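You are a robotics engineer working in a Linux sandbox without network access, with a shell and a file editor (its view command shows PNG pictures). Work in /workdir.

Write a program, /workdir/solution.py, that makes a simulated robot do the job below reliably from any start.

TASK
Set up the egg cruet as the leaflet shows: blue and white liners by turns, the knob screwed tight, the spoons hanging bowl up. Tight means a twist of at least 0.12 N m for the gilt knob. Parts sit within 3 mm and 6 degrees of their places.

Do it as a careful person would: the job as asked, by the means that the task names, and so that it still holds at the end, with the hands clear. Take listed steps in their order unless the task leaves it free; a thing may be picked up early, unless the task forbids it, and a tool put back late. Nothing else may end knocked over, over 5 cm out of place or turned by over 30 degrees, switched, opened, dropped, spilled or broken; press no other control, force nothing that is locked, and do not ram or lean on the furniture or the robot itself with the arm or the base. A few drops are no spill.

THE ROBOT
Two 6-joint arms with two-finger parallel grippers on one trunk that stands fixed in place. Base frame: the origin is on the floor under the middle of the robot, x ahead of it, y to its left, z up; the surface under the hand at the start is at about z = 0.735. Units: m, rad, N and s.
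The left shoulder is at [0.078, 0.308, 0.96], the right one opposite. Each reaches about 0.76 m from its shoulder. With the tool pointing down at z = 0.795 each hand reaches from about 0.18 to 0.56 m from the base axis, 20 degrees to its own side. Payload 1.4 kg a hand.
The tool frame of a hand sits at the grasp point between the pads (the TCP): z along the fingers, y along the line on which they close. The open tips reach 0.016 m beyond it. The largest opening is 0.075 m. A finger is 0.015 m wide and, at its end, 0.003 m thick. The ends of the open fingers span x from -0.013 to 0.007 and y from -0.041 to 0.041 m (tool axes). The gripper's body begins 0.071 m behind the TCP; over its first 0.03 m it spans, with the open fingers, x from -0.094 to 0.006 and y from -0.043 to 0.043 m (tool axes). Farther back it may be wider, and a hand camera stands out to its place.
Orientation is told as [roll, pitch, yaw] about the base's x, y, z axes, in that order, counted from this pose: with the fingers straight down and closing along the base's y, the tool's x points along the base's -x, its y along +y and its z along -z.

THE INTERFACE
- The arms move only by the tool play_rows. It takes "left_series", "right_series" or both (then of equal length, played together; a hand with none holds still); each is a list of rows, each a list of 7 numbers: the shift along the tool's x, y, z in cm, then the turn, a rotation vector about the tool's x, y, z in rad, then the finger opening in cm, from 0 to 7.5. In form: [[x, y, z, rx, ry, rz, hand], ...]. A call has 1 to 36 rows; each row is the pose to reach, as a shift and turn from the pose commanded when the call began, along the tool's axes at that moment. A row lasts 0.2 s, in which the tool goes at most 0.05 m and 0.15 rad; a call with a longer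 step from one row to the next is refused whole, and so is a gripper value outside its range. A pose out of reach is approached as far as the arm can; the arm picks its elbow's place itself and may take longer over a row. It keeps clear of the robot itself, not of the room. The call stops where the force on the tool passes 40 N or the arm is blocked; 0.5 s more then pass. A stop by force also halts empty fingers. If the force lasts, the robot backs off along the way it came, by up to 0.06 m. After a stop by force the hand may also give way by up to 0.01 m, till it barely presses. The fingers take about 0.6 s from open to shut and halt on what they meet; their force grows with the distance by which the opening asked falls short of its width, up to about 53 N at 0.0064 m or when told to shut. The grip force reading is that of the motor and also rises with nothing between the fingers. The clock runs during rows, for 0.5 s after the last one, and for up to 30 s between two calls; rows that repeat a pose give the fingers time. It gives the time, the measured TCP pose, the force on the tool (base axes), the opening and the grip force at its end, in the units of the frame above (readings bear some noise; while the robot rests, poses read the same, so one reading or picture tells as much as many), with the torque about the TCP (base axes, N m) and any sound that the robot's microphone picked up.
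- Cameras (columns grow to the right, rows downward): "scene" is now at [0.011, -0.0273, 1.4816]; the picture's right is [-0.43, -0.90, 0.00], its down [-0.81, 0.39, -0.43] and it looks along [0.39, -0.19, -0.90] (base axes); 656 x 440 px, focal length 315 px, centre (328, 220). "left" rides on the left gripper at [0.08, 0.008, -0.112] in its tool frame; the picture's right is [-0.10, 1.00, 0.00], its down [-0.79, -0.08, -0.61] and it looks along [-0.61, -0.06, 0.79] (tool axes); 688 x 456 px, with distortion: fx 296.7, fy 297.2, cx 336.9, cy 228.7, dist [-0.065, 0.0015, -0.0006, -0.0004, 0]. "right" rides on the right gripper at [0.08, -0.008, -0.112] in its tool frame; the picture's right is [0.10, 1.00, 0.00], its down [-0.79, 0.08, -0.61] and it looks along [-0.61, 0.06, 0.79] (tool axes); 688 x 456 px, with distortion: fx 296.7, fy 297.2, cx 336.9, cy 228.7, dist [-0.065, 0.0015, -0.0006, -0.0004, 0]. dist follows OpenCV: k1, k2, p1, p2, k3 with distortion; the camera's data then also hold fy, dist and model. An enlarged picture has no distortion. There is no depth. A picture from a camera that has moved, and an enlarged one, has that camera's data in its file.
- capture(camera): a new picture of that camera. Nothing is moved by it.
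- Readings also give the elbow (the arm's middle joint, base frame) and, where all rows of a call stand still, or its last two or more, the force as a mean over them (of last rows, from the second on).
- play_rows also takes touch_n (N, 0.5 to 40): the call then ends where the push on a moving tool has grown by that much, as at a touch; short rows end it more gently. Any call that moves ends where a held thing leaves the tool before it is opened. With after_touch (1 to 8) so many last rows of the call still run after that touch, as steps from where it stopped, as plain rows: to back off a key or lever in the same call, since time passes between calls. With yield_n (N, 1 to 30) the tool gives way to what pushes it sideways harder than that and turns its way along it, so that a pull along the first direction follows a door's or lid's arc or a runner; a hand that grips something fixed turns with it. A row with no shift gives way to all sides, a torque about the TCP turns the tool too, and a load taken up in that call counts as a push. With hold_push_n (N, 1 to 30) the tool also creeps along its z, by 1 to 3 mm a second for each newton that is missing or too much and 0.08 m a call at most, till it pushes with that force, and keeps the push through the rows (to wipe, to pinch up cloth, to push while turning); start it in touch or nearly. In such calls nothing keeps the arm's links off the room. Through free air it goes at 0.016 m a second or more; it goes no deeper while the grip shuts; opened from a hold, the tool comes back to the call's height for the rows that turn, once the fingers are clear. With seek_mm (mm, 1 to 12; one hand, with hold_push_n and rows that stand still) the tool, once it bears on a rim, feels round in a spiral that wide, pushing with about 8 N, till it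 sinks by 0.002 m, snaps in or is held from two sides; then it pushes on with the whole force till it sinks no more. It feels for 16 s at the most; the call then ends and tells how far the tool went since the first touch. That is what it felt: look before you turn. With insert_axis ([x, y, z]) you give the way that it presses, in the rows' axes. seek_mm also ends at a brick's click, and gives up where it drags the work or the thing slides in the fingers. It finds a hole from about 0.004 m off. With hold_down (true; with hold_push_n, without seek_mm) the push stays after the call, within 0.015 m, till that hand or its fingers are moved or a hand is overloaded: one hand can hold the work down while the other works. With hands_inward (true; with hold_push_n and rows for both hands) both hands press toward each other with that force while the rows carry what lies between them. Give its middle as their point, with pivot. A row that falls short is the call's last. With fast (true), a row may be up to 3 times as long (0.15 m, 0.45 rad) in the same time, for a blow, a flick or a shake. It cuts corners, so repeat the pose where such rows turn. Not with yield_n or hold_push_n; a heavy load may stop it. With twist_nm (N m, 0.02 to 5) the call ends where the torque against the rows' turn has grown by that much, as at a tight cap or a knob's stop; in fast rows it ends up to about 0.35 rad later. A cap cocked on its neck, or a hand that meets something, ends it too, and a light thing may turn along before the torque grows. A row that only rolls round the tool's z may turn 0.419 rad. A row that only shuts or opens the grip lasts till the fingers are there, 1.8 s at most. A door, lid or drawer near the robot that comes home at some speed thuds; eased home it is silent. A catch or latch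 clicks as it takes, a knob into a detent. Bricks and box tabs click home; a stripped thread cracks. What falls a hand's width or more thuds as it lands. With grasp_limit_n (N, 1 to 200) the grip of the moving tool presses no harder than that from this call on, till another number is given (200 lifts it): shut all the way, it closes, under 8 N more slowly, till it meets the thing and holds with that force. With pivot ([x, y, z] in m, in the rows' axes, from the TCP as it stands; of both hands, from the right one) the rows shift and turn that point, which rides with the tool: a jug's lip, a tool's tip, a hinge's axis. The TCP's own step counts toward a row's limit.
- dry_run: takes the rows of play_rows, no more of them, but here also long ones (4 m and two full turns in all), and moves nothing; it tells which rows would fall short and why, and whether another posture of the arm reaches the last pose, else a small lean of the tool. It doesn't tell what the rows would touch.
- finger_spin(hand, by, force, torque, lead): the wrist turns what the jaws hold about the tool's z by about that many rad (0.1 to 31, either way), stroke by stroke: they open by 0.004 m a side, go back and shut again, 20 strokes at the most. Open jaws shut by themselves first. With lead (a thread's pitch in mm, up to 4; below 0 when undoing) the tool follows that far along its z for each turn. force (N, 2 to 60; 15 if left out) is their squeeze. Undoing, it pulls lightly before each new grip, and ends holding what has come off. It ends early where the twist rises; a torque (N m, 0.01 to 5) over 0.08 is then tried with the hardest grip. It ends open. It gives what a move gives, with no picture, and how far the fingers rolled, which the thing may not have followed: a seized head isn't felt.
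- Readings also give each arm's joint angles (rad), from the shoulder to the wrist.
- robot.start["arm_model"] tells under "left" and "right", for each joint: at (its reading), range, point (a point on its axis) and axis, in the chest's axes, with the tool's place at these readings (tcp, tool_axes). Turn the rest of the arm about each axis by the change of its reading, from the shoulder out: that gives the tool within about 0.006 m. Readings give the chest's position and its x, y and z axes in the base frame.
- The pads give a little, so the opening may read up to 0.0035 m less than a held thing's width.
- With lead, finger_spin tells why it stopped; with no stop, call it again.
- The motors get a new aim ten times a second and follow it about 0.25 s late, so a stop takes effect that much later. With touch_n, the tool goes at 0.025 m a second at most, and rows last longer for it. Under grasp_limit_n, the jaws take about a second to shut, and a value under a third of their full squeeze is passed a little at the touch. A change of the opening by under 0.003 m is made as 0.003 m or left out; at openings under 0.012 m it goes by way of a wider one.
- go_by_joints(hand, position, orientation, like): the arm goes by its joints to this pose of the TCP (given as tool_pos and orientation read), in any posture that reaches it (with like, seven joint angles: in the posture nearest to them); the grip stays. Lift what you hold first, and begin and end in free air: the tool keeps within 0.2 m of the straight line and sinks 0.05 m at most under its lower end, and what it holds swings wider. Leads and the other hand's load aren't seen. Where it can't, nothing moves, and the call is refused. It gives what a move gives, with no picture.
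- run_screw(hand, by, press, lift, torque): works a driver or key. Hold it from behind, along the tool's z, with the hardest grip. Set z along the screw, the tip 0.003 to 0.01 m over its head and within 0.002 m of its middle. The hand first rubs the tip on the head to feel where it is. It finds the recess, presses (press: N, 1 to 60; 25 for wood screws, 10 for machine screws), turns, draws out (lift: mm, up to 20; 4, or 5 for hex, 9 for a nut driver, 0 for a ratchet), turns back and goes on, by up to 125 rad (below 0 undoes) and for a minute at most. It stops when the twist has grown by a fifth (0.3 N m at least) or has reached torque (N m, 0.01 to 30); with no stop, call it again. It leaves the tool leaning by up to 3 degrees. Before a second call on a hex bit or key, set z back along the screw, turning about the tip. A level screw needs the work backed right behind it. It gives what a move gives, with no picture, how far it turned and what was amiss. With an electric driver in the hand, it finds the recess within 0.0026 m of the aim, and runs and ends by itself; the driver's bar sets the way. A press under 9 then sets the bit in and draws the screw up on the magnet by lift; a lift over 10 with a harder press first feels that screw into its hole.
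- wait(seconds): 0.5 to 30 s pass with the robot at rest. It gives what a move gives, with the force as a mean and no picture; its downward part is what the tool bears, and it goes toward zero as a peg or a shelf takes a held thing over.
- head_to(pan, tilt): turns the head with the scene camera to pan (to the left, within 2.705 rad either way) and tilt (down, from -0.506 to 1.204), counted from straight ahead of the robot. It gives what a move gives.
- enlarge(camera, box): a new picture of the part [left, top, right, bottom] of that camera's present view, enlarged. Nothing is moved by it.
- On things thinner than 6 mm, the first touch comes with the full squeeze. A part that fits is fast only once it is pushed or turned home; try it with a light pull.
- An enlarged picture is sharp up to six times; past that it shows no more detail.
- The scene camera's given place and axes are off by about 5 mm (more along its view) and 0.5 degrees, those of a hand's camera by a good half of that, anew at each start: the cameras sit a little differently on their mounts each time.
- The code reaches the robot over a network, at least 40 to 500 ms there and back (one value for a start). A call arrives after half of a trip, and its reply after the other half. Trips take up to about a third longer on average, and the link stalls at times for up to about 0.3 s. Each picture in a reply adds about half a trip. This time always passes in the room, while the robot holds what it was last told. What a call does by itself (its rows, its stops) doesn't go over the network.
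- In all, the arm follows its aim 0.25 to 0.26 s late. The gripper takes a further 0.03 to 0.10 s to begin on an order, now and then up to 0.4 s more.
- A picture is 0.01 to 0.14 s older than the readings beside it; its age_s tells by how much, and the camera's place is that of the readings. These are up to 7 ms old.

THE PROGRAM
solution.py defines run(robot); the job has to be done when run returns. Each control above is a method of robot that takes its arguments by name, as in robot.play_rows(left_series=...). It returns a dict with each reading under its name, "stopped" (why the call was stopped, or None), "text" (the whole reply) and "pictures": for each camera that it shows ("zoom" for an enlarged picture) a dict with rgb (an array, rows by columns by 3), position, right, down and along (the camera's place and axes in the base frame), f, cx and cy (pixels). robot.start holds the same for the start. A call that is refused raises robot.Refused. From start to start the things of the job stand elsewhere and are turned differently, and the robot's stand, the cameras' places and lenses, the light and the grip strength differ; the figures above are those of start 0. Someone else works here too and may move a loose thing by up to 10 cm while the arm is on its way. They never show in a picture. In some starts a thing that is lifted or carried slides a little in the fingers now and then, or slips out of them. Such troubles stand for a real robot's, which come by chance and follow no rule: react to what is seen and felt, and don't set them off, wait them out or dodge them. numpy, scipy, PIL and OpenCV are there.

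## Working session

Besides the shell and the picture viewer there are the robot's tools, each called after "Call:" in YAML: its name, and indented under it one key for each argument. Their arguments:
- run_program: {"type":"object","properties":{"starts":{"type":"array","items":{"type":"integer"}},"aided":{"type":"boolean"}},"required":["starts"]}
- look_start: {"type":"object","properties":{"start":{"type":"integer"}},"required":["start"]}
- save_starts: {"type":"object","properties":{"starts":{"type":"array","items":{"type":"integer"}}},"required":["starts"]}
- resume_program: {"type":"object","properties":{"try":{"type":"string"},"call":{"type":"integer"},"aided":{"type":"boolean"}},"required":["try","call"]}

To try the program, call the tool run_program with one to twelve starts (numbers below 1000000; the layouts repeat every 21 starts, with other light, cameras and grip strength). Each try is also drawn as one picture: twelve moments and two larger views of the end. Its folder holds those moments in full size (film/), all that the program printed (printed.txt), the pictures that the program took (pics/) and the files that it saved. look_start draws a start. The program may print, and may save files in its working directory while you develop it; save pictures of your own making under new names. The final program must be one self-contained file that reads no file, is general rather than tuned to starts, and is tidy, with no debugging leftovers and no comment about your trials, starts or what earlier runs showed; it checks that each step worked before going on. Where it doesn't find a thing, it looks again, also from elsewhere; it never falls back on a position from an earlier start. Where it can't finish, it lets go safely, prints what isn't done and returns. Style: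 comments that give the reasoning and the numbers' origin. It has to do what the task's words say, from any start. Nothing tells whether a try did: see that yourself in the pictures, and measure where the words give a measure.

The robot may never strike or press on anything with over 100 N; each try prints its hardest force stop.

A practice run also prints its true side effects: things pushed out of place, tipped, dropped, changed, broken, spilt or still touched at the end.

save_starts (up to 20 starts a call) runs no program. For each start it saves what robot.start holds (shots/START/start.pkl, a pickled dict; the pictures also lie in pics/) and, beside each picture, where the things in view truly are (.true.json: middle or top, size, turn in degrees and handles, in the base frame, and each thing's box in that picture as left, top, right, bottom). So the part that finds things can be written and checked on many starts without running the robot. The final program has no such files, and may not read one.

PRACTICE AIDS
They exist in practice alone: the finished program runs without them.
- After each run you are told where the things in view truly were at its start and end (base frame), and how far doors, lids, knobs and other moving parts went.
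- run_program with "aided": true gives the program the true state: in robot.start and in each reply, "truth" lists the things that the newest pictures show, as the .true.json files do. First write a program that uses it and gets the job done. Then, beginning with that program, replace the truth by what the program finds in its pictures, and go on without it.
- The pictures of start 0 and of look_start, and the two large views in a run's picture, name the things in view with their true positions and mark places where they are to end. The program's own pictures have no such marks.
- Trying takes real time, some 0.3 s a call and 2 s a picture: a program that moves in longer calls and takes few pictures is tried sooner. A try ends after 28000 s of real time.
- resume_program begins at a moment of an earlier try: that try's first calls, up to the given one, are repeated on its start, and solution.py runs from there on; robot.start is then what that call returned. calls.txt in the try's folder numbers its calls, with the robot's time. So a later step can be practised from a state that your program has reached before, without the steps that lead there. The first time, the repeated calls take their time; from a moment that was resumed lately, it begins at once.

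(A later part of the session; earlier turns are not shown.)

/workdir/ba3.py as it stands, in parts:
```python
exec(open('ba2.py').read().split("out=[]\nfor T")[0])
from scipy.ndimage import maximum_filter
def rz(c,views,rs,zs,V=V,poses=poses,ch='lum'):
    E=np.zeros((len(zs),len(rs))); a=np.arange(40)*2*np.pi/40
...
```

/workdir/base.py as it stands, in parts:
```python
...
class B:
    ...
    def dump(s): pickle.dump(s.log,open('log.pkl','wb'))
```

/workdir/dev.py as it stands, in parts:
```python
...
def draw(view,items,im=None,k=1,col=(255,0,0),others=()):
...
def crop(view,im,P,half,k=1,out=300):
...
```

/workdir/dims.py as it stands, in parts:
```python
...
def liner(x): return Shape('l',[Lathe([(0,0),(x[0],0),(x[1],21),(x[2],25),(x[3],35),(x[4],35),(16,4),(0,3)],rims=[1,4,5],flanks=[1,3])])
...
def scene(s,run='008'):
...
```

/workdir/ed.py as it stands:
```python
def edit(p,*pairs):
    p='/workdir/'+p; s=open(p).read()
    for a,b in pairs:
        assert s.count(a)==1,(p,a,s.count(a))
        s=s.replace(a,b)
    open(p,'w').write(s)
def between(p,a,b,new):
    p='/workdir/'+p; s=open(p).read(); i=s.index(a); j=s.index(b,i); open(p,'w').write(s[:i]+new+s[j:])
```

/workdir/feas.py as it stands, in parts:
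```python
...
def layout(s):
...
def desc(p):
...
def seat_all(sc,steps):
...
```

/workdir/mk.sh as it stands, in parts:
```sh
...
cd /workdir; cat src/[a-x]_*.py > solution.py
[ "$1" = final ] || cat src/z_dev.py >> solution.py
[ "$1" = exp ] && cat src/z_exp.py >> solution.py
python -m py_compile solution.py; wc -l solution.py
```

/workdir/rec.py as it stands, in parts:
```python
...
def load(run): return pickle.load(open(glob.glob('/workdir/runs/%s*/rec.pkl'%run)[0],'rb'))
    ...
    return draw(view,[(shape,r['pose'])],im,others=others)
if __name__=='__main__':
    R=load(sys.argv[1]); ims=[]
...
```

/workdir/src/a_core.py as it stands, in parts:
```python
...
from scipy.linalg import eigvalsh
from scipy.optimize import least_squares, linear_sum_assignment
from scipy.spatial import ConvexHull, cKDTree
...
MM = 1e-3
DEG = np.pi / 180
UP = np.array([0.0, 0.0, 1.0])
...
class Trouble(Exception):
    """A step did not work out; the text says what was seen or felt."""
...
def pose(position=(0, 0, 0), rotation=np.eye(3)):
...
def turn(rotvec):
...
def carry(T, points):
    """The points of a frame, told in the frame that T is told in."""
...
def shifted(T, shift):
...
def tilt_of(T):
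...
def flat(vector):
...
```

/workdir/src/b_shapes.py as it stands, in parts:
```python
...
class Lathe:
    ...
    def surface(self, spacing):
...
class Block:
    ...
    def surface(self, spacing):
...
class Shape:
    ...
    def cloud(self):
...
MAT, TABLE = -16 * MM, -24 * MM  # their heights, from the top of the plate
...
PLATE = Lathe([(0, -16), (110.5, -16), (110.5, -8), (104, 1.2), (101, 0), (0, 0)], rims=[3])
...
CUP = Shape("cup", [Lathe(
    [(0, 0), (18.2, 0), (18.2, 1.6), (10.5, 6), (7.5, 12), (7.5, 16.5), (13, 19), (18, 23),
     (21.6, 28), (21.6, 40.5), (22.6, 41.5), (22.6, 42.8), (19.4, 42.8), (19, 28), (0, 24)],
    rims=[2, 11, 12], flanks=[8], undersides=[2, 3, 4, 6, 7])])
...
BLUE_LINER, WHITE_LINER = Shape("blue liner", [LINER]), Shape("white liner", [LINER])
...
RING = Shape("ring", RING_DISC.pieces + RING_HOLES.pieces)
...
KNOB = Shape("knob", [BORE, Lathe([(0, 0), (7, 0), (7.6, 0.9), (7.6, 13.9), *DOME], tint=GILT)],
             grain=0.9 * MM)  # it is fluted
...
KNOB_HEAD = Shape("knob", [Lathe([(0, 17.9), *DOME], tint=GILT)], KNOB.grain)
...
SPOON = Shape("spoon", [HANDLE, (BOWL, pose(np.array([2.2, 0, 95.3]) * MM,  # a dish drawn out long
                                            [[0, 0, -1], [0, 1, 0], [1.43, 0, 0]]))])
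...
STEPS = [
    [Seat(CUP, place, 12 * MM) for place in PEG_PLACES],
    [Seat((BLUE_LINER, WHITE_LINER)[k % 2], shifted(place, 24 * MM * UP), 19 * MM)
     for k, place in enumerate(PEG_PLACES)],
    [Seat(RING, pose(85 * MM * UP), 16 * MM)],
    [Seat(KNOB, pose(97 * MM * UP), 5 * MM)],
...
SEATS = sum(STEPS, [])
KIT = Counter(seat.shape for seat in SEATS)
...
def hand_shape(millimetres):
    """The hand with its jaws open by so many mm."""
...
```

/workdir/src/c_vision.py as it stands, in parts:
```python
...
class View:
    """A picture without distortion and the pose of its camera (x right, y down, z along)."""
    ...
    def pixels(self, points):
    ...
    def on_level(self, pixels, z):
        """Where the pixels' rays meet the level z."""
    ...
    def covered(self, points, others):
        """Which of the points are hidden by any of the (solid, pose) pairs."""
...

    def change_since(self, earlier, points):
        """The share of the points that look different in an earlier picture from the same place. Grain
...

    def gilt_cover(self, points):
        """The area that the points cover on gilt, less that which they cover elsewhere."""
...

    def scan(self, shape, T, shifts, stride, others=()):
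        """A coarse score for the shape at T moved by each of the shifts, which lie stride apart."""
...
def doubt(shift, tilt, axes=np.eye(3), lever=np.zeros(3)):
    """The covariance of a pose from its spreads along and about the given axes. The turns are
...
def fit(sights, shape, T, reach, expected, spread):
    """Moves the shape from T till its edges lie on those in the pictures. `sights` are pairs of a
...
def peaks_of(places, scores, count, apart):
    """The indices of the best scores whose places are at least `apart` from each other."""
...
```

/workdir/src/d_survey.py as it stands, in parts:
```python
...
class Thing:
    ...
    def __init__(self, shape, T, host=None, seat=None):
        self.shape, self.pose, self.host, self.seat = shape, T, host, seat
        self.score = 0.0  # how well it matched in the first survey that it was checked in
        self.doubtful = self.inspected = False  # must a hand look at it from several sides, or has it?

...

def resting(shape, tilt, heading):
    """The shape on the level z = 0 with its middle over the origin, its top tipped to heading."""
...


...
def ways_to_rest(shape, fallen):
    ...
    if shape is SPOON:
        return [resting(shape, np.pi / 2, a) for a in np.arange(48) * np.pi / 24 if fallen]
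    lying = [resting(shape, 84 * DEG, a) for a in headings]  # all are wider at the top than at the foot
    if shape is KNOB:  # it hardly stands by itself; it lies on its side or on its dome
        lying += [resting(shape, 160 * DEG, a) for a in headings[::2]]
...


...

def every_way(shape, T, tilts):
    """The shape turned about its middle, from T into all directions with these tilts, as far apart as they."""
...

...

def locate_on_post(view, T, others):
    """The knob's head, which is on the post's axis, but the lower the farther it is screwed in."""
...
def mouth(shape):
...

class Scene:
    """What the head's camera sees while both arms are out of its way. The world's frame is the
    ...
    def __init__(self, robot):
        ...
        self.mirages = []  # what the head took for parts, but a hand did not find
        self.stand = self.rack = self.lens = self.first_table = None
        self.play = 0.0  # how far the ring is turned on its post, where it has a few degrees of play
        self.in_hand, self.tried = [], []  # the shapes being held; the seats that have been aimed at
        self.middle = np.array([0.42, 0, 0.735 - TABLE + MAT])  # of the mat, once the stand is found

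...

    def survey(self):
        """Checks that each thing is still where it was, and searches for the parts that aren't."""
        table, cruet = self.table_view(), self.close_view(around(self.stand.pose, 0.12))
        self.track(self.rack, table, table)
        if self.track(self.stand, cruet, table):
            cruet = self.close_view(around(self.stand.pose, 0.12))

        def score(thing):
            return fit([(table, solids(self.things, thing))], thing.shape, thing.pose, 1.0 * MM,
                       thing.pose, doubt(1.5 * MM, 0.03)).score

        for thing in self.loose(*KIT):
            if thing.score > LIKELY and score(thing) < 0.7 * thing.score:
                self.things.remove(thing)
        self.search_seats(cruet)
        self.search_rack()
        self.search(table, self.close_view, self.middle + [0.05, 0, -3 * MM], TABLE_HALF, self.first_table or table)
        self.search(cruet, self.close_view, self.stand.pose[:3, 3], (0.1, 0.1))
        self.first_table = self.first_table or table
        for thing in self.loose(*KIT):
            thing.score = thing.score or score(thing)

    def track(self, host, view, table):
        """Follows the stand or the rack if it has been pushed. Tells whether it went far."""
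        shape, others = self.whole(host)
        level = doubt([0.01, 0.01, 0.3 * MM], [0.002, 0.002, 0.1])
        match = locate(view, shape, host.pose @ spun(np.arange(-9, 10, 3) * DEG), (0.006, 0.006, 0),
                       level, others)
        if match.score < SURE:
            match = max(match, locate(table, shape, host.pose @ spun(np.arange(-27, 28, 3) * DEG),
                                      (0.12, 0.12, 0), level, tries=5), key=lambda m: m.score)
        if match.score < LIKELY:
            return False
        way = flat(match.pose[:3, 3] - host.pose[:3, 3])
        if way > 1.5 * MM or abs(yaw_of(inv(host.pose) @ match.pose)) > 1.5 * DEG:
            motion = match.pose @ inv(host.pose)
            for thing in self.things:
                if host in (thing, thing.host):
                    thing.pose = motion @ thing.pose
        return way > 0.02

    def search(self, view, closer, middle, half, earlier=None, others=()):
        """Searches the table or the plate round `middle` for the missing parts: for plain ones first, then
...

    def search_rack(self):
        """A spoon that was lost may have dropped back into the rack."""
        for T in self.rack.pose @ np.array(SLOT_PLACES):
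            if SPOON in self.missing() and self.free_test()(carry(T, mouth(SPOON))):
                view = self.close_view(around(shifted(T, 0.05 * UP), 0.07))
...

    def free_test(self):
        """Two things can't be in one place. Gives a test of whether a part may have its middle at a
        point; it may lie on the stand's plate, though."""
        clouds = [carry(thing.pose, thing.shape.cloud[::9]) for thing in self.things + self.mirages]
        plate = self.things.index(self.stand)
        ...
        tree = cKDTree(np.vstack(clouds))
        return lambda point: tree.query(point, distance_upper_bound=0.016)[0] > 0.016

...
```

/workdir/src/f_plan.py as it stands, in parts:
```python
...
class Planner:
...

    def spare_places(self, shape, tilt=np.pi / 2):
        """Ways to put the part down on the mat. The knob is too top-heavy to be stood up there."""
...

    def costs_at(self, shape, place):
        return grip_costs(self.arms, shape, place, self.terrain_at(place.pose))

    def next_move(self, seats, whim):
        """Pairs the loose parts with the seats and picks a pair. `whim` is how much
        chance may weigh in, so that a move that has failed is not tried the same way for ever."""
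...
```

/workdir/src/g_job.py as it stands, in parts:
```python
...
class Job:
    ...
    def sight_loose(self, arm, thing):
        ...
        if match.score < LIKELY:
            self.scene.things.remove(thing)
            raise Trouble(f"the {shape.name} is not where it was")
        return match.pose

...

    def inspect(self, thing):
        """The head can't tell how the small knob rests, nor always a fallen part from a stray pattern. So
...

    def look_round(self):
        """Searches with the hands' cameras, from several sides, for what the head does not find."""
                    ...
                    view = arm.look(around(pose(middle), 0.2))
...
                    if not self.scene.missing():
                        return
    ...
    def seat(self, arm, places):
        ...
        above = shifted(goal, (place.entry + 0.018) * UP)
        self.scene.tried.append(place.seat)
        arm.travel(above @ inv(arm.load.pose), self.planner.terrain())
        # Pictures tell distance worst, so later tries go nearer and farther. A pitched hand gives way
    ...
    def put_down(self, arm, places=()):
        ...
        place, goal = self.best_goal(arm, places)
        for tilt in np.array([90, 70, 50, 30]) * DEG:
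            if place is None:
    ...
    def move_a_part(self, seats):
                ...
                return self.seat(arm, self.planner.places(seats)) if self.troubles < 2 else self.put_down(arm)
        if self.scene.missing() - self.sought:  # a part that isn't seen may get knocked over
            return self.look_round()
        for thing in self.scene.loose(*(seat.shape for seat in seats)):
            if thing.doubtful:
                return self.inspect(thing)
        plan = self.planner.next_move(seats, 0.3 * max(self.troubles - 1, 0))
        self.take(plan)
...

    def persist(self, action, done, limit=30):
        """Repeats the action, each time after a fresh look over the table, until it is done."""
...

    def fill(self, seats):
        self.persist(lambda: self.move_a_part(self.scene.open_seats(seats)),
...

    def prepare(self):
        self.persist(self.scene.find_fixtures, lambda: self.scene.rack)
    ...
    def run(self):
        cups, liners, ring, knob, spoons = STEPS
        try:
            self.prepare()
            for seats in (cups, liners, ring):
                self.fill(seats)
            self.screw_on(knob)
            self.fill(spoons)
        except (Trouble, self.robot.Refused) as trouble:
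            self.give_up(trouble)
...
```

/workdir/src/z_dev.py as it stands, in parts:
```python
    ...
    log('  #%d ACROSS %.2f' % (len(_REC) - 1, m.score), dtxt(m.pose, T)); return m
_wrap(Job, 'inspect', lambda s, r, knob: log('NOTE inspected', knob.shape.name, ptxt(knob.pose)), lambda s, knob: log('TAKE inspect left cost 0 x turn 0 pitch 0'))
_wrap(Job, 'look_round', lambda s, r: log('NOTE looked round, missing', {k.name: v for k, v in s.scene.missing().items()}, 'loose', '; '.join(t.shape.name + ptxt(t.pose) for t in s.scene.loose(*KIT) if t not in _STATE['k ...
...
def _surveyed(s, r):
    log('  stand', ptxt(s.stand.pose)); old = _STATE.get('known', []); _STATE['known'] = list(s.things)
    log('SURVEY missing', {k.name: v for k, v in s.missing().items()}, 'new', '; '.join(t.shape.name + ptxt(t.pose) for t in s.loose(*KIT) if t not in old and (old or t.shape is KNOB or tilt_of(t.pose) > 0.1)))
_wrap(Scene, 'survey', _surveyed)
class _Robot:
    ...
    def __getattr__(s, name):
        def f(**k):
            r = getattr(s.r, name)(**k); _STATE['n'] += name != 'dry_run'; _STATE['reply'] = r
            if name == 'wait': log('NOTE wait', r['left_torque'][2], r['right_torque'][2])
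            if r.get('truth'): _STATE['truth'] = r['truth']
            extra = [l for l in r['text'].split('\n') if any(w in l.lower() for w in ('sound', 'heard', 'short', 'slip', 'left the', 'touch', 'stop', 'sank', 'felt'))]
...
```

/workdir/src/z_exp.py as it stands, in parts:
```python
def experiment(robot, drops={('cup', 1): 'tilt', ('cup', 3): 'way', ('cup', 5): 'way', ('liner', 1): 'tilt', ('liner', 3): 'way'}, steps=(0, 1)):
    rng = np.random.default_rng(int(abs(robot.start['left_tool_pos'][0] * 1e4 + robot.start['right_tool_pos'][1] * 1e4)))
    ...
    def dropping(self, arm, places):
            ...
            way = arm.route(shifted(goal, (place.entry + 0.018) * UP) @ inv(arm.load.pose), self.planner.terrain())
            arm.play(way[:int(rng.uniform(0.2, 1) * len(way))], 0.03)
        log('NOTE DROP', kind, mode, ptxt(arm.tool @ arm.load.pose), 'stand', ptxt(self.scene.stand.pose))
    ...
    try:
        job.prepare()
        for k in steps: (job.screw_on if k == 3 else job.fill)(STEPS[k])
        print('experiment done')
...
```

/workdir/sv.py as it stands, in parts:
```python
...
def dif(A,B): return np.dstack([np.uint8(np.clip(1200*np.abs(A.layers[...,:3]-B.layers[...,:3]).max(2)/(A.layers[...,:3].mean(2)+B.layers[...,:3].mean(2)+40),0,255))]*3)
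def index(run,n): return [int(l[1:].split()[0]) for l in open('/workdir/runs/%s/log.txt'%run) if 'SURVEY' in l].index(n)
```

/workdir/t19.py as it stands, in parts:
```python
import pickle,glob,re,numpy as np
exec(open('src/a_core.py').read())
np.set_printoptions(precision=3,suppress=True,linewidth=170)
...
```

View /workdir/pics/r.png

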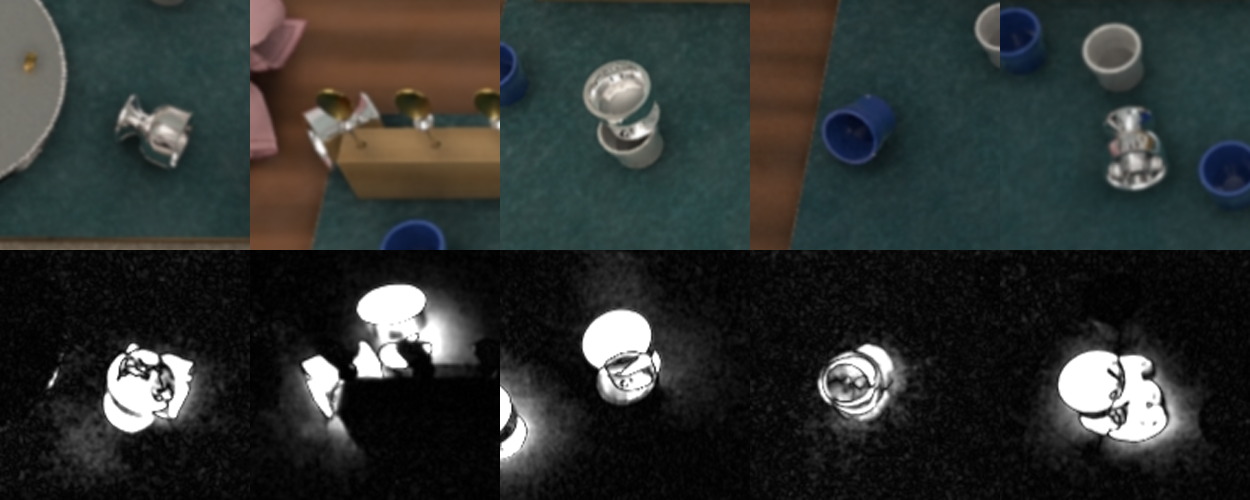

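```bash
cd /workdir && export OMP_NUM_THREADS=1 OPENBLAS_NUM_THREADS=1 && cp -r src /tmp/src_030 && cat > /tmp/e2.py <<'E'
from ed import *
edit('src/a_core.py',('from scipy.optimize','from scipy.ndimage import maximum_filter\nfrom scipy.optimize'))
between('src/c_vision.py','    def change_since','    def gilt_cover','''    def differs(self, earlier, points):
        """Which of the points (in rows and columns) look different in an earlier picture from the same
        place. Grain alone makes a difference of 0.025 at the most."""
        now, then = (view.colours(view.pixels(points))[..., :3] for view in (self, earlier))
        return np.abs(now - then).max(2) > 0.04 * ((now + then).mean(2) + 40)

    def has_changed(self, earlier, shape, T):
        return self.differs(earlier, carry(T, shape.cloud[None, ::5])).mean() > 0.25

''')
edit('src/d_survey.py',
('''        self.score = 0.0  # how well it matched in the first survey that it was checked in
''',''),
('''class Scene:''','''Survey = namedtuple("Survey", "table cruet things")  # two views, and the things that were in them


class Scene:'''),
('self.stand = self.rack = self.lens = self.first_table = None','''self.stand = self.rack = self.lens = None
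        self.last = None  # the last survey in which no part was lost
        self.traces = []  # points where lost parts may have come to rest, the likeliest first'''),
('''        self.in_hand, self.tried = [], []  # the shapes being held; the seats that have been aimed at
''','''        self.in_hand = []  # the shapes being held
'''),
('''        return lambda point: tree.query(point, distance_upper_bound=0.016)[0] > 0.016''','''        return lambda points: tree.query(points, distance_upper_bound=0.016)[0] > 0.016'''))
between('src/d_survey.py','def every_way','def locate_on_post','''def every_way(shape, point, tilts):
    """The shape with its middle at the point and its axis in all directions with these tilts (degrees)."""
    step = tilts[1] - tilts[0]
    return [pose(point, turn(heading * UP) @ turn([0, tilt * DEG, 0])) @ pose(-shape.middle) for tilt in tilts
            for heading in np.linspace(-np.pi, np.pi, 2 + int(360 / step * np.sin(tilt * DEG)))[1:]]


def rough_poses(sights, shape, point, is_free):
    """Pairs of a merit and a pose for a part within 3 cm of the point, however it may be turned. The views
    may disagree by a stride. Of the knob the round head is found first, and then where its stem points."""
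    if shape is KNOB:
        head = locate_from(sights, KNOB_HEAD, [pose(point - KNOB_HEAD.middle)], [0.03] * 3, doubt(0.01, 0.01))
        sights, head = tied(sights, KNOB_HEAD, head.pose, [5 * MM] * 3)
        for T in every_way(KNOB_HEAD, carry(head, KNOB_HEAD.middle), range(0, 181, 15)):
            yield sum(view.gilt_cover(carry(T, KNOB.cloud)) for view, _ in sights), T
        return
    stride = 3 * MM
    shifts = lattice(stride, *[11.5 * stride] * 3)
    free = is_free(point + shifts)
    for T in every_way(shape, point, range(63, 118, 6) if shape is SPOON else range(0, 181, 15)):
        scores = [view.scan(shape, T, shifts, stride).reshape(23, 23, 23) for view, _ in sights]
        merits = free * sum(maximum_filter(score, 3) + 0.3 * score for score in scores).ravel()
        yield merits.max(), shifted(T, shifts[np.argmax(merits)])


def locate_all_round(sights, shape, point, is_free):
    """How a loose part near the point rests, from pictures all round it, or None. One would not tell
    toward from away."""
    matches = []
    for _, T in sorted(rough_poses(sights, shape, point, is_free), key=lambda pair: pair[0])[-5:]:
        for reach in (4 * MM, 2 * MM):
            agreeing, T = tied(sights, shape, T, [5 * MM] * 3)
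            match = fit(agreeing, shape, T, reach, T, doubt(3 * MM, 0.1))
            T = match.pose
        real = np.mean([is_real(view, shape, T, others) for view, others in agreeing]) >= 0.5
        if real and match.score > LIKELY:
            matches.append(match)
    return max(matches, key=lambda match: match.score).pose if matches else None


''')
between('src/d_survey.py','    def survey(self)','    def track(self','''    def survey(self):
        """Checks that each thing is still where it was, and searches for the parts that aren't."""
        table, cruet = self.table_view(), self.close_view(around(self.stand.pose, 0.12))
        self.track(self.rack, table, table)
        if self.track(self.stand, cruet, table):
            cruet = self.close_view(around(self.stand.pose, 0.12))
        if self.last:
            self.check(table, cruet)
            self.search_seats(cruet)
            self.search_rack()
        self.search(table, self.close_view, self.middle + [0.05, 0, -3 * MM], TABLE_HALF, 1 if self.last else 2)
        if self.last and self.missing():
            self.traces = self.trace(table)
        else:
            self.last, self.traces, self.mirages = Survey(table, cruet, list(self.things)), [], []

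    def check(self, table, cruet):
        """Forgets the parts whose outline has faded since the last survey. Of the seated ones only liners
        and empty cups can be knocked off; the rest hang deep in their seats."""
        liners = self.seated(BLUE_LINER) + self.seated(WHITE_LINER)
        cups = [cup for cup in self.seated(CUP) if all(flat(cup.middle - liner.middle) > 0.02 for liner in liners)]
        for thing in self.loose(*KIT) + liners + cups:
            now, then = (cruet, self.last.cruet) if thing.seat else (table, self.last.table)
            shape, T, others = thing.shape, thing.pose, solids(self.things, thing)
            if thing in self.last.things and now.has_changed(then, shape, T):
                new, old = (fit([(view, others)], shape, T, 1 * MM, T, doubt(1.5 * MM, 0.03)).score
                            for view in (now, then))
                if new < 0.7 * old:
                    self.things.remove(thing)

    def trace(self, table):
        """A lost part lies where new edges have come into the picture, unless a known part has come there;
        or else it has never left its place."""
        cell, level = 1.5 * MM, self.middle + 0.025 * UP
        grid = level + np.stack(np.meshgrid(np.arange(-0.2, 0.35, cell), np.arange(-0.55, 0.55, cell), 0), -1)[:, :, 0]
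        colours = table.colours(table.pixels(grid))[..., :3]
        contrast = cv2.morphologyEx(colours, cv2.MORPH_GRADIENT, np.ones((3, 3))).max(2) / (colours.mean(2) + 20)
        news = np.float32(table.differs(self.last.table, grid) * np.clip(2 * contrast - 0.4, 0, 1))
        for thing in self.things:
            if thing not in self.last.things:
                outline = table.on_level(table.pixels(carry(thing.pose, thing.shape.cloud)), level[2])
                news[cKDTree(outline).query(grid, distance_upper_bound=4 * MM)[0] < 1] = 0
        merits, points = cv2.GaussianBlur(news, (0, 0), 0.015 / cell).ravel(), grid.reshape(-1, 3)
        unmoved = [thing.middle for thing in self.last.things if thing not in self.things
                   and thing.shape in self.missing() and not table.has_changed(self.last.table, thing.shape, thing.pose)]
        self.merits = merits[peaks_of(points, merits, 4, 0.05)]
        return unmoved + list(points[peaks_of(points, merits - 0.03, 4, 0.05)])

''')
between('src/d_survey.py','    def search(self','    def search_rack','''    def search(self, view, closer, middle, half, rounds, others=()):
        """Searches the table round `middle` for the missing parts, in up to three rounds: for plain ones,
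        then among many more places for faint or half hidden ones, then for fallen ones where the head does
        not see. `closer` takes a closer look at each likely place. The best matches that don't overlap are
        kept."""

        def may_be(T):
            point = carry(T, shape.middle)
            return (is_free(point) and flat(point - self.middle) > PLATE.radius and has_colour(view, shape, T)
                    and (not fallen or self.last.table.covered(carry(T, shape.cloud[::40]), hiding).mean() > 0.3))

        for fallen, spare, margin in ((False, 3, 0.2), (False, 14, 0.0), (True, 3, 0.0))[:rounds]:
            leads, found, hiding, is_free = [], [], solids(self.things) + list(others), self.free_test(self.mirages)
            for shape, count in self.missing().items():
                for place in likely_places(view, shape, fallen, count + spare, middle, half, may_be):
                    rough = locate_resting(view, shape, fallen, place, hiding, tries=2)
                    if rough.score > 0.3 and is_free(carry(rough.pose, shape.middle)):
                        leads.append((place, shape))
            while leads:
                centre = leads[0][0]
                near = closer(around(pose(centre), 0.07))
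                for place, shape in [lead for lead in leads if flat(lead[0] - centre) <= 0.02]:
                    match = locate_resting(near, shape, fallen, place, hiding)
                    if match.score > least_score(shape) + margin and is_real(near, shape, match.pose, hiding):
                        found.append((match.score, Thing(shape, match.pose)))
                leads = [lead for lead in leads if flat(lead[0] - centre) > 0.02]
            for _, thing in sorted(found, key=lambda pair: -pair[0]):
                if thing.shape in self.missing() and self.free_test()(thing.middle):
                    odd = not margin or tilt_of(thing.pose) > 8 * DEG
                    thing.doubtful = thing.shape is KNOB or bool(self.last and odd)
                    self.things.append(thing)

    def search_seats(self, cruet):
        """A part that was lost at its seat may be on it after all."""
        for seat in self.open_seats(SEATS):
            T = self.pose_on(seat)
            if seat.shape in self.missing() and cruet.has_changed(self.last.cruet, seat.shape, T):
                match = locate_seated(cruet, seat.shape, T, solids(self.things))
                if (match.score > least_score(seat.shape) and sits_on(seat.shape, T, match.pose)
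                        and has_colour(cruet, seat.shape, match.pose)):
                    self.enter(seat, match.pose)

''')
edit('src/d_survey.py',('def free_test(self):','def free_test(self, more=()):'),('for thing in self.things + self.mirages]','for thing in (*self.things, *more)]'))
between('src/g_job.py','    def inspect(self','    def look_round','''    def inspect(self, shapes, point):
        """The head can't tell how the small knob rests, nor a fallen part. So a hand looks at the point
        from three sides, for any of the shapes."""
        arm, sights, is_free = self.arms[int(point[1] < 0)], [], self.scene.free_test()
        for _ in self.tour(arm, point, 3):
            view = arm.look([point], 0.095 if SPOON in shapes else 0.055)
            sights.append((view, self.hiding(arm, np.eye(4))))
        for shape in shapes:
            T = locate_all_round(sights, shape, point, is_free) if sights else None
            if T is not None and is_free(carry(T, shape.middle)):
                self.scene.things.append(Thing(shape, T))
                self.scene.things[-1].inspected = True
                return
        self.scene.mirages.append(Thing(CUP, pose(point - CUP.middle)))
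        raise Trouble(f"no {shapes[0].name} is where one seemed to be")

''')
edit('src/g_job.py',
('''                    self.scene.search(view, arm.look, middle, (0.2, 0.2), others=arm.solids)
                    self.scene.search(view, arm.look, self.scene.stand.pose[:3, 3], (0.1, 0.1), others=arm.solids)
''','''                    self.scene.search(view, arm.look, middle, (0.2, 0.2), 3, arm.solids)
'''),
('''        self.scene.tried.append(place.seat)
''',''),
('''        if self.scene.missing() - self.sought:  # a part that isn't seen may get knocked over
            return self.look_round()
''','''        if self.scene.missing() - self.sought:  # a part that isn't seen may get knocked over
            for point in self.scene.traces:
                if all(flat(point - mirage.middle) > 0.02 for mirage in self.scene.mirages):
                    return self.inspect(list(self.scene.missing()), point)
            return self.look_round()
'''),
('''                return self.inspect(thing)
''','''                self.scene.things.remove(thing)
                return self.inspect([thing.shape], thing.middle)
'''))
between('src/g_job.py','    def fill(self','    def prepare','''    def work(self):
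        """One move of the leaflet's first step that isn't done, which may be one that has come undone."""
        for seats in STEPS:
            if self.scene.open_seats(seats):
                return self.move_a_part(self.scene.open_seats(seats))
            if seats[0].shape is KNOB and not self.tight:
                return self.tighten()

''')
edit('src/g_job.py',('''        cups, liners, ring, knob, spoons = STEPS
''',''),('''            for seats in (cups, liners, ring):
                self.fill(seats)
            self.screw_on(knob)
            self.fill(spoons)
''','''            self.persist(self.work, lambda: self.tight and not self.scene.open_seats(SEATS))
'''),('limit=30','limit=4 * len(SEATS)'))
edit('src/z_dev.py',("""_wrap(Job, 'inspect', lambda s, r, knob: log('NOTE inspected', knob.shape.name, ptxt(knob.pose)), lambda s, knob: log('TAKE inspect left cost 0 x turn 0 pitch 0'))""",
"""_wrap(Job, 'inspect', lambda s, r, *a: log('NOTE inspected', s.scene.things[-1].shape.name, ptxt(s.scene.things[-1].pose)), lambda s, sh, p: log('TAKE inspect left cost 0 %s turn 0 pitch 0' % (p * 1000).round()))
_all_round = locate_all_round
def locate_all_round(sights, shape, point, is_free):
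    pickle.dump(dict(shape=shape.name, point=point, things=[(t.shape.name, t.pose) for t in _STATE['scene'].things], views=[(v.picture, v.camera, [(_REG.get(id(s)), T) for s, T in o]) for v, o in sights]), open('insp%d.pkl' % _STATE['n'], 'wb'))
    return _all_round(sights, shape, point, is_free)"""),
("    log('  stand', ptxt(s.stand.pose));","    _STATE['scene'] = s; log('  stand', ptxt(s.stand.pose));"),
("tilt_of(t.pose) > 0.1)))","tilt_of(t.pose) > 0.1)), *(['traces', [(p * 1000).round()[:2] for p in s.traces]] if s.traces else []))"),
("_STATE['reply'] = r\n","_STATE['reply'] = r\n            if _STATE['n'] > 1800: raise SystemExit('too many calls')\n"))
E
PYTHONPATH=. python /tmp/e2.py && cat > t49.py <<'E'
from sv import *
ims=[]
for run,n,P in (('030_start10',154,[.37,-.189,.757]),('030_start3',215,[.541,.312,.76]),('030_start18',212,[.365,.262,.78]),('030_start11',413,[.4,.257,.756]),('030_start15',141,[.416,.172,.756]),('030_start11',494,[.362,-.171,.756]),('030_start15',443,[.43,-.19,.756]),('030_start3',1258,[.43,-.29,.756]),('030_start3',1065,[.294,.091,.756]),('030_start10',572,[.518,-.24,.756]),('029_start11',196,[.446,-.046,.77])):
    sc=fix(run); S=surveys(run); k=index(run,n)
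    A,B=views(sc,S[k])[0],views(sc,S[k-1])[0]
    sc.last=Survey(B,None,list(sc.things)); t0=time.time()
    print(run,n,P,[(p*1000).round()[:2] for p in sc.trace(A)],sc.merits.round(3),'%.1fs'%(time.time()-t0))
E
python t49.py
```

```text
030_start10 154 [0.37, -0.189, 0.757] [array([ 361., -202.]), array([ 368., -252.]), array([ 320., -232.]), array([ 362., -138.])] [0.332 0.053 0.048 0.045] 0.1s
030_start3 215 [0.541, 0.312, 0.76] [array([517., 339.]), array([548., 300.]), array([566., 348.]), array([472., 317.])] [0.243 0.173 0.05  0.036] 0.1s
030_start18 212 [0.365, 0.262, 0.78] [array([367., 262.]), array([414., 282.]), array([406., 231.]), array([375., 313.])] [0.353 0.173 0.042 0.039] 0.1s
030_start11 413 [0.4, 0.257, 0.756] [array([386., 265.])] [0.208 0.022 0.018 0.017] 0.1s
030_start15 141 [0.416, 0.172, 0.756] [array([377., 156.]), array([425., 171.]), array([379.,  44.])] [0.388 0.199 0.03  0.025] 0.1s
030_start11 494 [0.362, -0.171, 0.756] [array([ 356., -177.]), array([ 406., -170.]), array([ 331., -134.]), array([ 386., -218.])] [0.197 0.113 0.049 0.046] 0.1s
030_start15 443 [0.43, -0.19, 0.756] [array([ 431., -180.]), array([ 446., -228.]), array([ 487., -378.]), array([ 388., -154.])] [0.212 0.071 0.055 0.043] 0.1s
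030_start3 1258 [0.43, -0.29, 0.756] [array([ 436., -283.]), array([ 484., -298.])] [0.211 0.054 0.026 0.024] 0.1s
030_start3 1065 [0.294, 0.091, 0.756] [array([278.,  62.]), array([313.,  99.]), array([344., 138.]), array([322.,  36.])] [0.384 0.355 0.126 0.091] 0.1s
030_start10 572 [0.518, -0.24, 0.756] [array([ 517., -246.]), array([ 472., -223.]), array([ 536., -199.])] [0.166 0.099 0.033 0.029] 0.1s
029_start11 196 [0.446, -0.046, 0.77] [array([461., -42.]), array([411., -35.]), array([ 272., -309.]), array([423., -84.])] [0.264 0.099 0.059 0.049] 0.1s
```

```bash
cd /workdir && export OMP_NUM_THREADS=1 OPENBLAS_NUM_THREADS=1 && cat rec.py | head -20; cat > t50.py <<'E'
from dev import *
import re
def piece(k): return (hand_shape(0) if k[0]=='hand' else globals()[k[0]]).pieces[k[1]][0]
def mk(r): return View(dict(r['lens'],rgb=cv2.imdecode(r['jpg'],1)),r['camera']),[(piece(k),T) for k,T in r['others'] if k]
def cases(run,top):
    R=pickle.load(open('runs/%s/rec.pkl'%run,'rb'))
    for l in open('runs/%s/log.txt'%run):
        m=re.match(r'\[ *(\d+).*(inspected|seemed)',l)
        if m and int(m[1])<top:
            rs=[r for r in R if r['n']==int(m[1]) and r['hand']][:3]
            if len(rs)==3: yield run,l.strip(),rs
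def one(c):
    run,l,rs=c; sights=[mk(r) for r in rs]; shape={s.name:s for s in KIT}[rs[0]['name']]
    pts=np.vstack([carry(T,s.surface(0.004)) for s,T in sights[0][1] if s is not PLATE and hasattr(s,'section')]); tree=cKDTree(pts)
    T0=rs[0]['guesses'][0]; point=carry(T0,shape.middle)+np.random.default_rng(len(l)).uniform(-0.014,0.014,3); t0=time.time()
    T=locate_all_round(sights,shape,point,lambda p:tree.query(p,distance_upper_bound=0.016)[0]>0.016)
    v=sights[1][0]; im=crop(v,draw(v,[(shape,T)] if T is not None else [],others=sights[1][1]),carry(T0,shape.middle),0.045,out=200)
    return '%s %s => %s %.0fs'%(run[4:],re.sub(r' +\d+\] NOTE','',l)[:75],'None' if T is None else ptxt(T),time.time()-t0),im
if __name__=='__main__':
    from multiprocessing import Pool
    cv2.setNumThreads(1)
    C=[c for s,top in ((10,999),(11,999),(15,620),(3,1200),(18,2000)) for c in cases('030_start%d'%s,top)]; ims=[]
    for txt,im in Pool(2).imap(one,C): print(len(ims),txt,flush=True); ims.append(im)
    ims+=[ims[0]*0]*(-len(ims)%6); cv2.imwrite('pics/r.png',np.vstack([np.hstack(ims[i:i+6]) for i in range(0,len(ims),6)])[...,::-1])
E
python t50.py
```

```text
import sys
from dev import *
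def piece(key):
    if key is None: return None
    name,i=key
    return (hand_shape(0) if name=='hand' else globals()[name]).pieces[i][0]
def load(run): return pickle.load(open(glob.glob('/workdir/runs/%s*/rec.pkl'%run)[0],'rb'))
def unpack(r):
    pic=dict(r['lens'],rgb=cv2.imdecode(r['jpg'],1))
    view=View(pic,r['camera']); view.picture=pic
    shape=Shape(r['name'],[(piece(k),T) for k,T in r['pieces'] if k is not None])
    others=[(piece(k),T) for k,T in r['others'] if k is not None]
    return view,shape,others
def show(r,guess=True,im=None,raw=False):
    view,shape,others=unpack(r)
    if im is None: im=view.picture['rgb'].copy()
    if raw: return im
    if guess: im=draw(view,[(shape,r['guesses'][len(r['guesses'])//2])],im,col=(0,160,255),others=others)
    return draw(view,[(shape,r['pose'])],im,others=others)
if __name__=='__main__':
0 start10 [330 inspected cup [ 371.9 -189.4  759.7] t80.9 y-119 => [ 373.5 -191.7  755.8] tilt 78.9 yaw -116.1 17s
1 start10 [578 inspected white liner [ 518.9 -240.7  751.5] t50.2 y-178 => [ 519.  -240.4  751. ] tilt 50.1 yaw 176.4 17s
2 start10 [684 inspected white liner [ 519.5 -240.   750.8] t49.3 y-175 => [ 519.5 -241.1  750.8] tilt 49.3 yaw -175.1 16s
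3 start11 [159 inspected cup [405.6 177.6 763.7] t77.8 y171 => [405.6 178.6 760.1] tilt 79.0 yaw 150.1 17s
4 start11 [253 inspected cup [ 496.  -197.9  760.3] t79.8 y-27 => [ 492.5 -195.2  765.8] tilt 85.1 yaw -50.0 16s
5 start11 [346 inspected cup [ 321.9 -348.4  757.9] t82.8 y-110 => [ 320.  -351.3  759.4] tilt 78.6 yaw -70.5 17s
6 start11 [430 inspected blue liner [403.8 257.8 756.4] t52.7 y159 => [403.8 257.7 756.5] tilt 52.7 yaw 155.6 16s
7 start11 [569 inspected white liner [ 362.2 -171.2  759.4] t0.2 y-0 => [ 362.2 -171.1  759.4] tilt 0.2 yaw 179.2 15s
8 start15 [147 inspected cup [416.7 172.2 756.6] t83.3 y-161 => [413.4 168.  756. ] tilt 78.8 yaw -173.4 17s
9 start15 [378 inspected white liner [ 440.7 -397.8  751.3] t52.1 y159 => [ 440.7 -397.8  751.8] tilt 52.3 yaw 162.4 17s
10 start15 [562 inspected white liner [318.8 133.6 760.1] t0.6 y-179 => [318.5 127.9 753. ] tilt 2.1 yaw 178.4 16s
11 start15 [611 inspected white liner [318.4 123.6 754.2] t1.2 y-179 => [319.4 123.4 751.4] tilt 1.6 yaw -178.9 16s
12 start3 [880 Trying again: the cup is not where it seemed to be. => None 17s
13 start3 [972 inspected cup [541.9 312.8 760.9] t84.1 y157 => [541.1 311.6 760.5] tilt 88.6 yaw 78.7 17s
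14 start3 [1020 inspected cup [357.3 238.6 758.8] t80.3 y90 => [356.6 240.8 759.4] tilt 75.6 yaw 84.2 18s
15 start3 [1071 inspected cup [294.3  91.7 763.3] t83.5 y-122 => [293.8  88.9 761.8] tilt 86.3 yaw -82.4 18s
16 start3 [1121 inspected cup [351.7 234.3 759.4] t80.5 y92 => [351.7 236.3 757.9] tilt 78.6 yaw 107.5 21s
17 start3 [1195 inspected blue liner [334.3  92.9 754.7] t47.2 y117 => [334.4  92.9 754.7] tilt 47.2 yaw 114.6 20s
18 start18 [1165 Trying again: the cup is not where it seemed to be. => None 19s
19 start18 [1503 Trying again: the cup is not where it seemed to be. => None 20s
20 start18 [1803 Trying again: the cup is not where it seemed to be. => None 21s
21 start18 [1914 Trying again: the cup is not where it seemed to be. => [367.1 256.5 778.4] tilt 0.3 yaw 178.7 20s
```

View /workdir/pics/r.png

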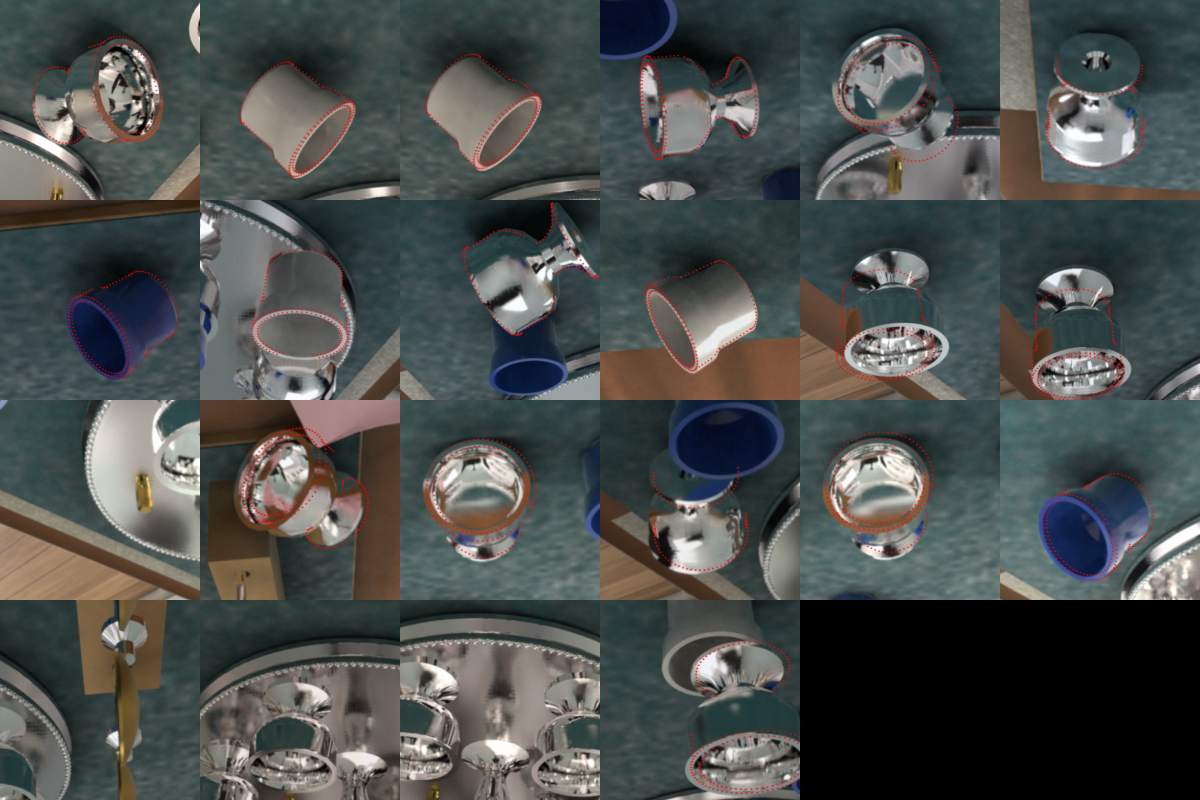

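```bash
cd /workdir && export OMP_NUM_THREADS=1 OPENBLAS_NUM_THREADS=1 && cat > /tmp/e3.py <<'E'
from ed import *
edit('src/d_survey.py',
('''        self.merits = merits[peaks_of(points, merits, 4, 0.05)]
''',''),
('merits - 0.03, 4, 0.05)','merits - 0.04, 4, 0.05)'),
('    free = is_free(point + shifts)','    free = is_free(shape, point + shifts)'),
('''        if real and match.score > LIKELY:
            matches.append(match)
    return max(matches, key=lambda match: match.score).pose if matches else None''','''        if real and match.score > LIKELY and is_free(shape, carry(T, shape.middle)):
            yield match'''),
('''    """How a loose part near the point rests, from pictures all round it, or None. One would not tell
    toward from away."""
    matches = []
''','''    """Matches for a loose part near the point, in pictures from all round it. One picture would not tell
    toward from away."""
'''),
('return (is_free(point) and flat','return (is_free(shape, point) and flat'),
('is_free(carry(rough.pose, shape.middle))','is_free(shape, carry(rough.pose, shape.middle))'),
('self.free_test()(thing.middle)','self.free_test()(thing.shape, thing.middle)'),
('self.free_test()(carry(T, mouth(SPOON)))','self.free_test()(SPOON, carry(T, SPOON.middle))'),
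('''        return lambda points: tree.query(points, distance_upper_bound=0.016)[0] > 0.016''','''        thin = {RING: 6 * MM, SPOON: 6 * MM}  # the others reach 16 mm or more round their middles
        return lambda shape, points: tree.query(points, distance_upper_bound=0.02)[0] > thin.get(shape, 16 * MM)'''),
('''        return [resting(shape, np.pi / 2, a) for a in np.arange(48) * np.pi / 24 if fallen]
    lying = [resting(shape, 84 * DEG, a) for a in headings]  # all are wider at the top than at the foot
''','''        return [resting(shape, LYING, a) for a in np.arange(48) * np.pi / 24 if fallen]
    lying = [resting(shape, LYING, a) for a in headings]
'''),
('''def resting(shape''','''LYING = 85 * DEG  # the tilt of a part on its side: all are wider toward the top than at the foot


def resting(shape'''))
edit('src/g_job.py',('''        for shape in shapes:
            T = locate_all_round(sights, shape, point, is_free) if sights else None
            if T is not None and is_free(carry(T, shape.middle)):
                self.scene.things.append(Thing(shape, T))
                self.scene.things[-1].inspected = True
                return
        self.scene.mirages.append(Thing(CUP, pose(point - CUP.middle)))
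        raise Trouble(f"no {shapes[0].name} is where one seemed to be")
''','''        found = [(match.score, Thing(shape, match.pose)) for shape in shapes if sights
                 for match in locate_all_round(sights, shape, point, is_free)]
        if not found:
            self.scene.mirages.append(Thing(shapes[0], pose(point - shapes[0].middle)))
            raise Trouble(f"no {shapes[0].name} is where one seemed to be")
        thing = max(found, key=lambda pair: pair[0])[1]
        thing.inspected = True
        self.scene.things.append(thing)
'''),
('for tilt in np.array([90, 70, 50, 30]) * DEG:','for tilt in (LYING, 70 * DEG, 50 * DEG, 30 * DEG):'))
edit('src/f_plan.py',('tilt=np.pi / 2):','tilt=LYING):'),
('''    def costs_at(self, shape, place):
        return grip_costs(self.arms, shape, place, self.terrain_at(place.pose))''','''    def costs_at(self, shape, place):
        terrain = self.terrain_at(place.pose)
        lowest = carry(place.pose, shape.cloud)[:, 2].min()  # beside the mat the table is lower
        terrain.floor = np.clip(lowest, terrain.floor + TABLE - MAT, terrain.floor)
        return grip_costs(self.arms, shape, place, terrain)'''))
E
PYTHONPATH=. python /tmp/e3.py && sed -n 1,30p feas.py
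```

```text
from dev import *
class R: pass
def layout(s):
    tr=json.load(open(glob.glob(f'shots/{s}/pics/*scene.true.json')[0]))['things']
    for f in glob.glob(f'shots/{s}/pics/*.true.json'):
        for t in json.load(open(f))['things']:
            if not any(np.allclose(t['centre'],u['centre']) for u in tr): tr.append(t)
    try: tr=pickle.load(open(f'runs/008_start{s}/log.pkl','rb'))[0]['truth']
    except: pass
    sp=min([t['centre'] for t in tr if t['name']=='egg spoon'],key=lambda c:c[1]); S=pose([sp[0]-0.129,sp[1]-0.11,0.759])
    r=R(); r.start=pickle.load(open(f'shots/{s}/start.pkl','rb'))
    sc=Scene(r); sc.stand=Thing(STAND,S); sc.rack=Thing(RACK,pose([sp[0],sp[1]+0.125,0.743])); sc.middle=S[:3,3]+MAT*UP
    sc.things+=[sc.stand,sc.rack]+[Thing(SPOON,sc.rack.pose@p,sc.rack) for p in SLOT_PLACES]
    for t in tr:
        sh={'silver':CUP,'blue':BLUE_LINER,'white':WHITE_LINER,'spoon':RING}.get(t['name'].split()[0])
        if sh: sc.things.append(Thing(sh,pose([*t['centre'][:2],t['foot_top_z'][0]+(0.005 if t['tilt'] else 0)],turn((t['yaw']+30)*DEG*UP))))
    return sc,[Arm(r,'left'),Arm(r,'right')]
def desc(p):
    turn_=yaw_of(p.grip@pose(rotation=FINGERS_DOWN))/DEG
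    return '%s%+.0f%s/%.1f%s'%(p.arm.side[0],np.arctan2(p.grip[2,0]*-1,-p.grip[2,2])/DEG,'y%.0f'%turn_ if p.thing.shape is SPOON else '',p.cost,'' if p.place.seat else '*')
def seat_all(sc,steps):
    for seats in steps:
        for seat in seats:
            l=sc.loose(seat.shape)
            if l: sc.things.remove(l[0])
            sc.things.append(Thing(seat.shape,sc.stand.pose@seat.place,sc.stand,seat))
if __name__=='__main__':
  for s in map(int,sys.argv[2:]):
    t0=time.time(); sc,arms=layout(s); P=Planner(sc,arms); out=[]
    for k,seats in enumerate(STEPS):
```

```bash
cd /workdir && export OMP_NUM_THREADS=1 OPENBLAS_NUM_THREADS=1 && cat > t51.py <<'E'
from feas import *
def one(a):
    s,x,y,z,h,tilt=a
    sc,arms=layout(s); P=Planner(sc,arms); seat_all(sc,STEPS[:4]); sc.things.remove(sc.loose(SPOON)[0]); 
    for t in sc.loose(SPOON): t.seat=1
    sc.things.append(Thing(SPOON,shifted(resting(SPOON,tilt*DEG,h*DEG),sc.middle+[x,y,z]))); out=[]
    for k in range(4):
        try: p=P.next_move(STEPS[4][:6:2],0)
        except Trouble: out.append('X'); break
        out.append(desc(p))
        if p.place.seat: break
        p.thing.pose=p.place.pose
    return '%s %s'%(a,out)
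if __name__=='__main__':
    from multiprocessing import Pool
    for l in Pool(2).imap(one,[(s,x,y,z,h,t) for s,x,y,z,t in ((3,0.04,0.22,0,87),(11,0.2,0.15,-0.008,90),(10,-0.07,0.2,0,90)) for h in range(0,360,60)]): print(l,flush=True)
E
time python t51.py
```

```text
(3, 0.04, 0.22, 0, 0, 87) ['r+130y180/6.6*', 'r+50y0/2.5']
(3, 0.04, 0.22, 0, 60, 87) ['l-95y-0/5.2*', 'l+50y0/2.5']
(3, 0.04, 0.22, 0, 120, 87) ['l-80y180/5.2*', 'l+50y0/2.5']
(3, 0.04, 0.22, 0, 180, 87) ['l-85y180/5.1*', 'l+50y0/2.5']
(3, 0.04, 0.22, 0, 240, 87) ['l-80y180/5.3*', 'l+50y0/2.5']
(3, 0.04, 0.22, 0, 300, 87) ['l+120y180/5.7*', 'l+50y0/2.4']
(11, 0.2, 0.15, -0.008, 0, 90) ['X']
(11, 0.2, 0.15, -0.008, 60, 90) ['X']
(11, 0.2, 0.15, -0.008, 120, 90) ['X']
(11, 0.2, 0.15, -0.008, 180, 90) ['X']
(11, 0.2, 0.15, -0.008, 240, 90) ['X']
(11, 0.2, 0.15, -0.008, 300, 90) ['X']
(10, -0.07, 0.2, 0, 0, 90) ['l+85y0/4.5*', 'l+50y0/1.7']
(10, -0.07, 0.2, 0, 60, 90) ['l-90y180/4.5*', 'l+50y0/1.7']
(10, -0.07, 0.2, 0, 120, 90) ['l-90y180/4.4*', 'l+50y0/1.7']
(10, -0.07, 0.2, 0, 180, 90) ['l-90y180/4.4*', 'l+50y0/1.7']
(10, -0.07, 0.2, 0, 240, 90) ['r-80y180/4.6*', 'r+50y0/1.7']
(10, -0.07, 0.2, 0, 300, 90) ['l+100y180/4.6*', 'l+50y0/1.7']
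real	0m21.523s
user	0m40.228s
sys	0m0.807s
```

```bash
cd /workdir && export OMP_NUM_THREADS=1 OPENBLAS_NUM_THREADS=1 && python - <<'E'
from ed import *
edit('src/z_exp.py',("drops={('cup', 1): 'tilt', ('cup', 3): 'way', ('cup', 5): 'way', ('liner', 1): 'tilt', ('liner', 3): 'way'}, steps=(0, 1))","drops={('cup', 2): 'tilt', ('liner', 2): 'way', ('ring', 0): 'way', ('knob', 0): 'way', ('spoon', 0): 'low', ('spoon', 2): 'way', ('spoon', 4): 'way'})"),
("            self.scene.tried.append(place.seat)\n",""),("uniform(0.2, 1)","uniform(0.1, 0.6)"))
s=open('src/z_exp.py').read(); open('src/z_exp.py','w').write(s[:s.index("    try:\n        job.prepare()")]+"    job.run()\n")
E
sed -n 1,200p fake.py | cut -c1-170 | grep -n "survey\|inspect\|tried\|score\|fill\|first" ; ./mk.sh; timeout 550 python fake.py 3 2>&1 | tail -5 | cut -c1-200; (timeout 500 python emu.py 025 029_start1 | cut -c1-200)
```

```text
57:    M.Scene.find_fixtures=lambda s:layout(k,s); M.Scene.survey=lambda s:None
2270 solution.py
The cruet is set up.
3 4545
025_start0 24s 22 pics knob [array([ 480., -503.,  753.])]
025_start1 35s 29 pics knob [array([ 560., -314.,  744.])]
025_start2 27s 29 pics knob [array([ 639., -429.,  750.])]
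025_start5 25s 22 pics knob [array([ 574., -483.,  743.])]
029_start10 30s 26 pics knob [array([ 536., -373.,  761.])]
029_start11 20s 22 pics knob [array([ 508., -425.,  753.])]
029_start13 27s 26 pics knob [array([ 553., -393.,  751.])]
029_start16 25s 23 pics knob [array([ 690., -479.,  749.])]
029_start17 26s 25 pics knob [array([ 452., -303.,  751.])]
029_start19 27s 24 pics knob [array([ 545., -335.,  769.])]
```

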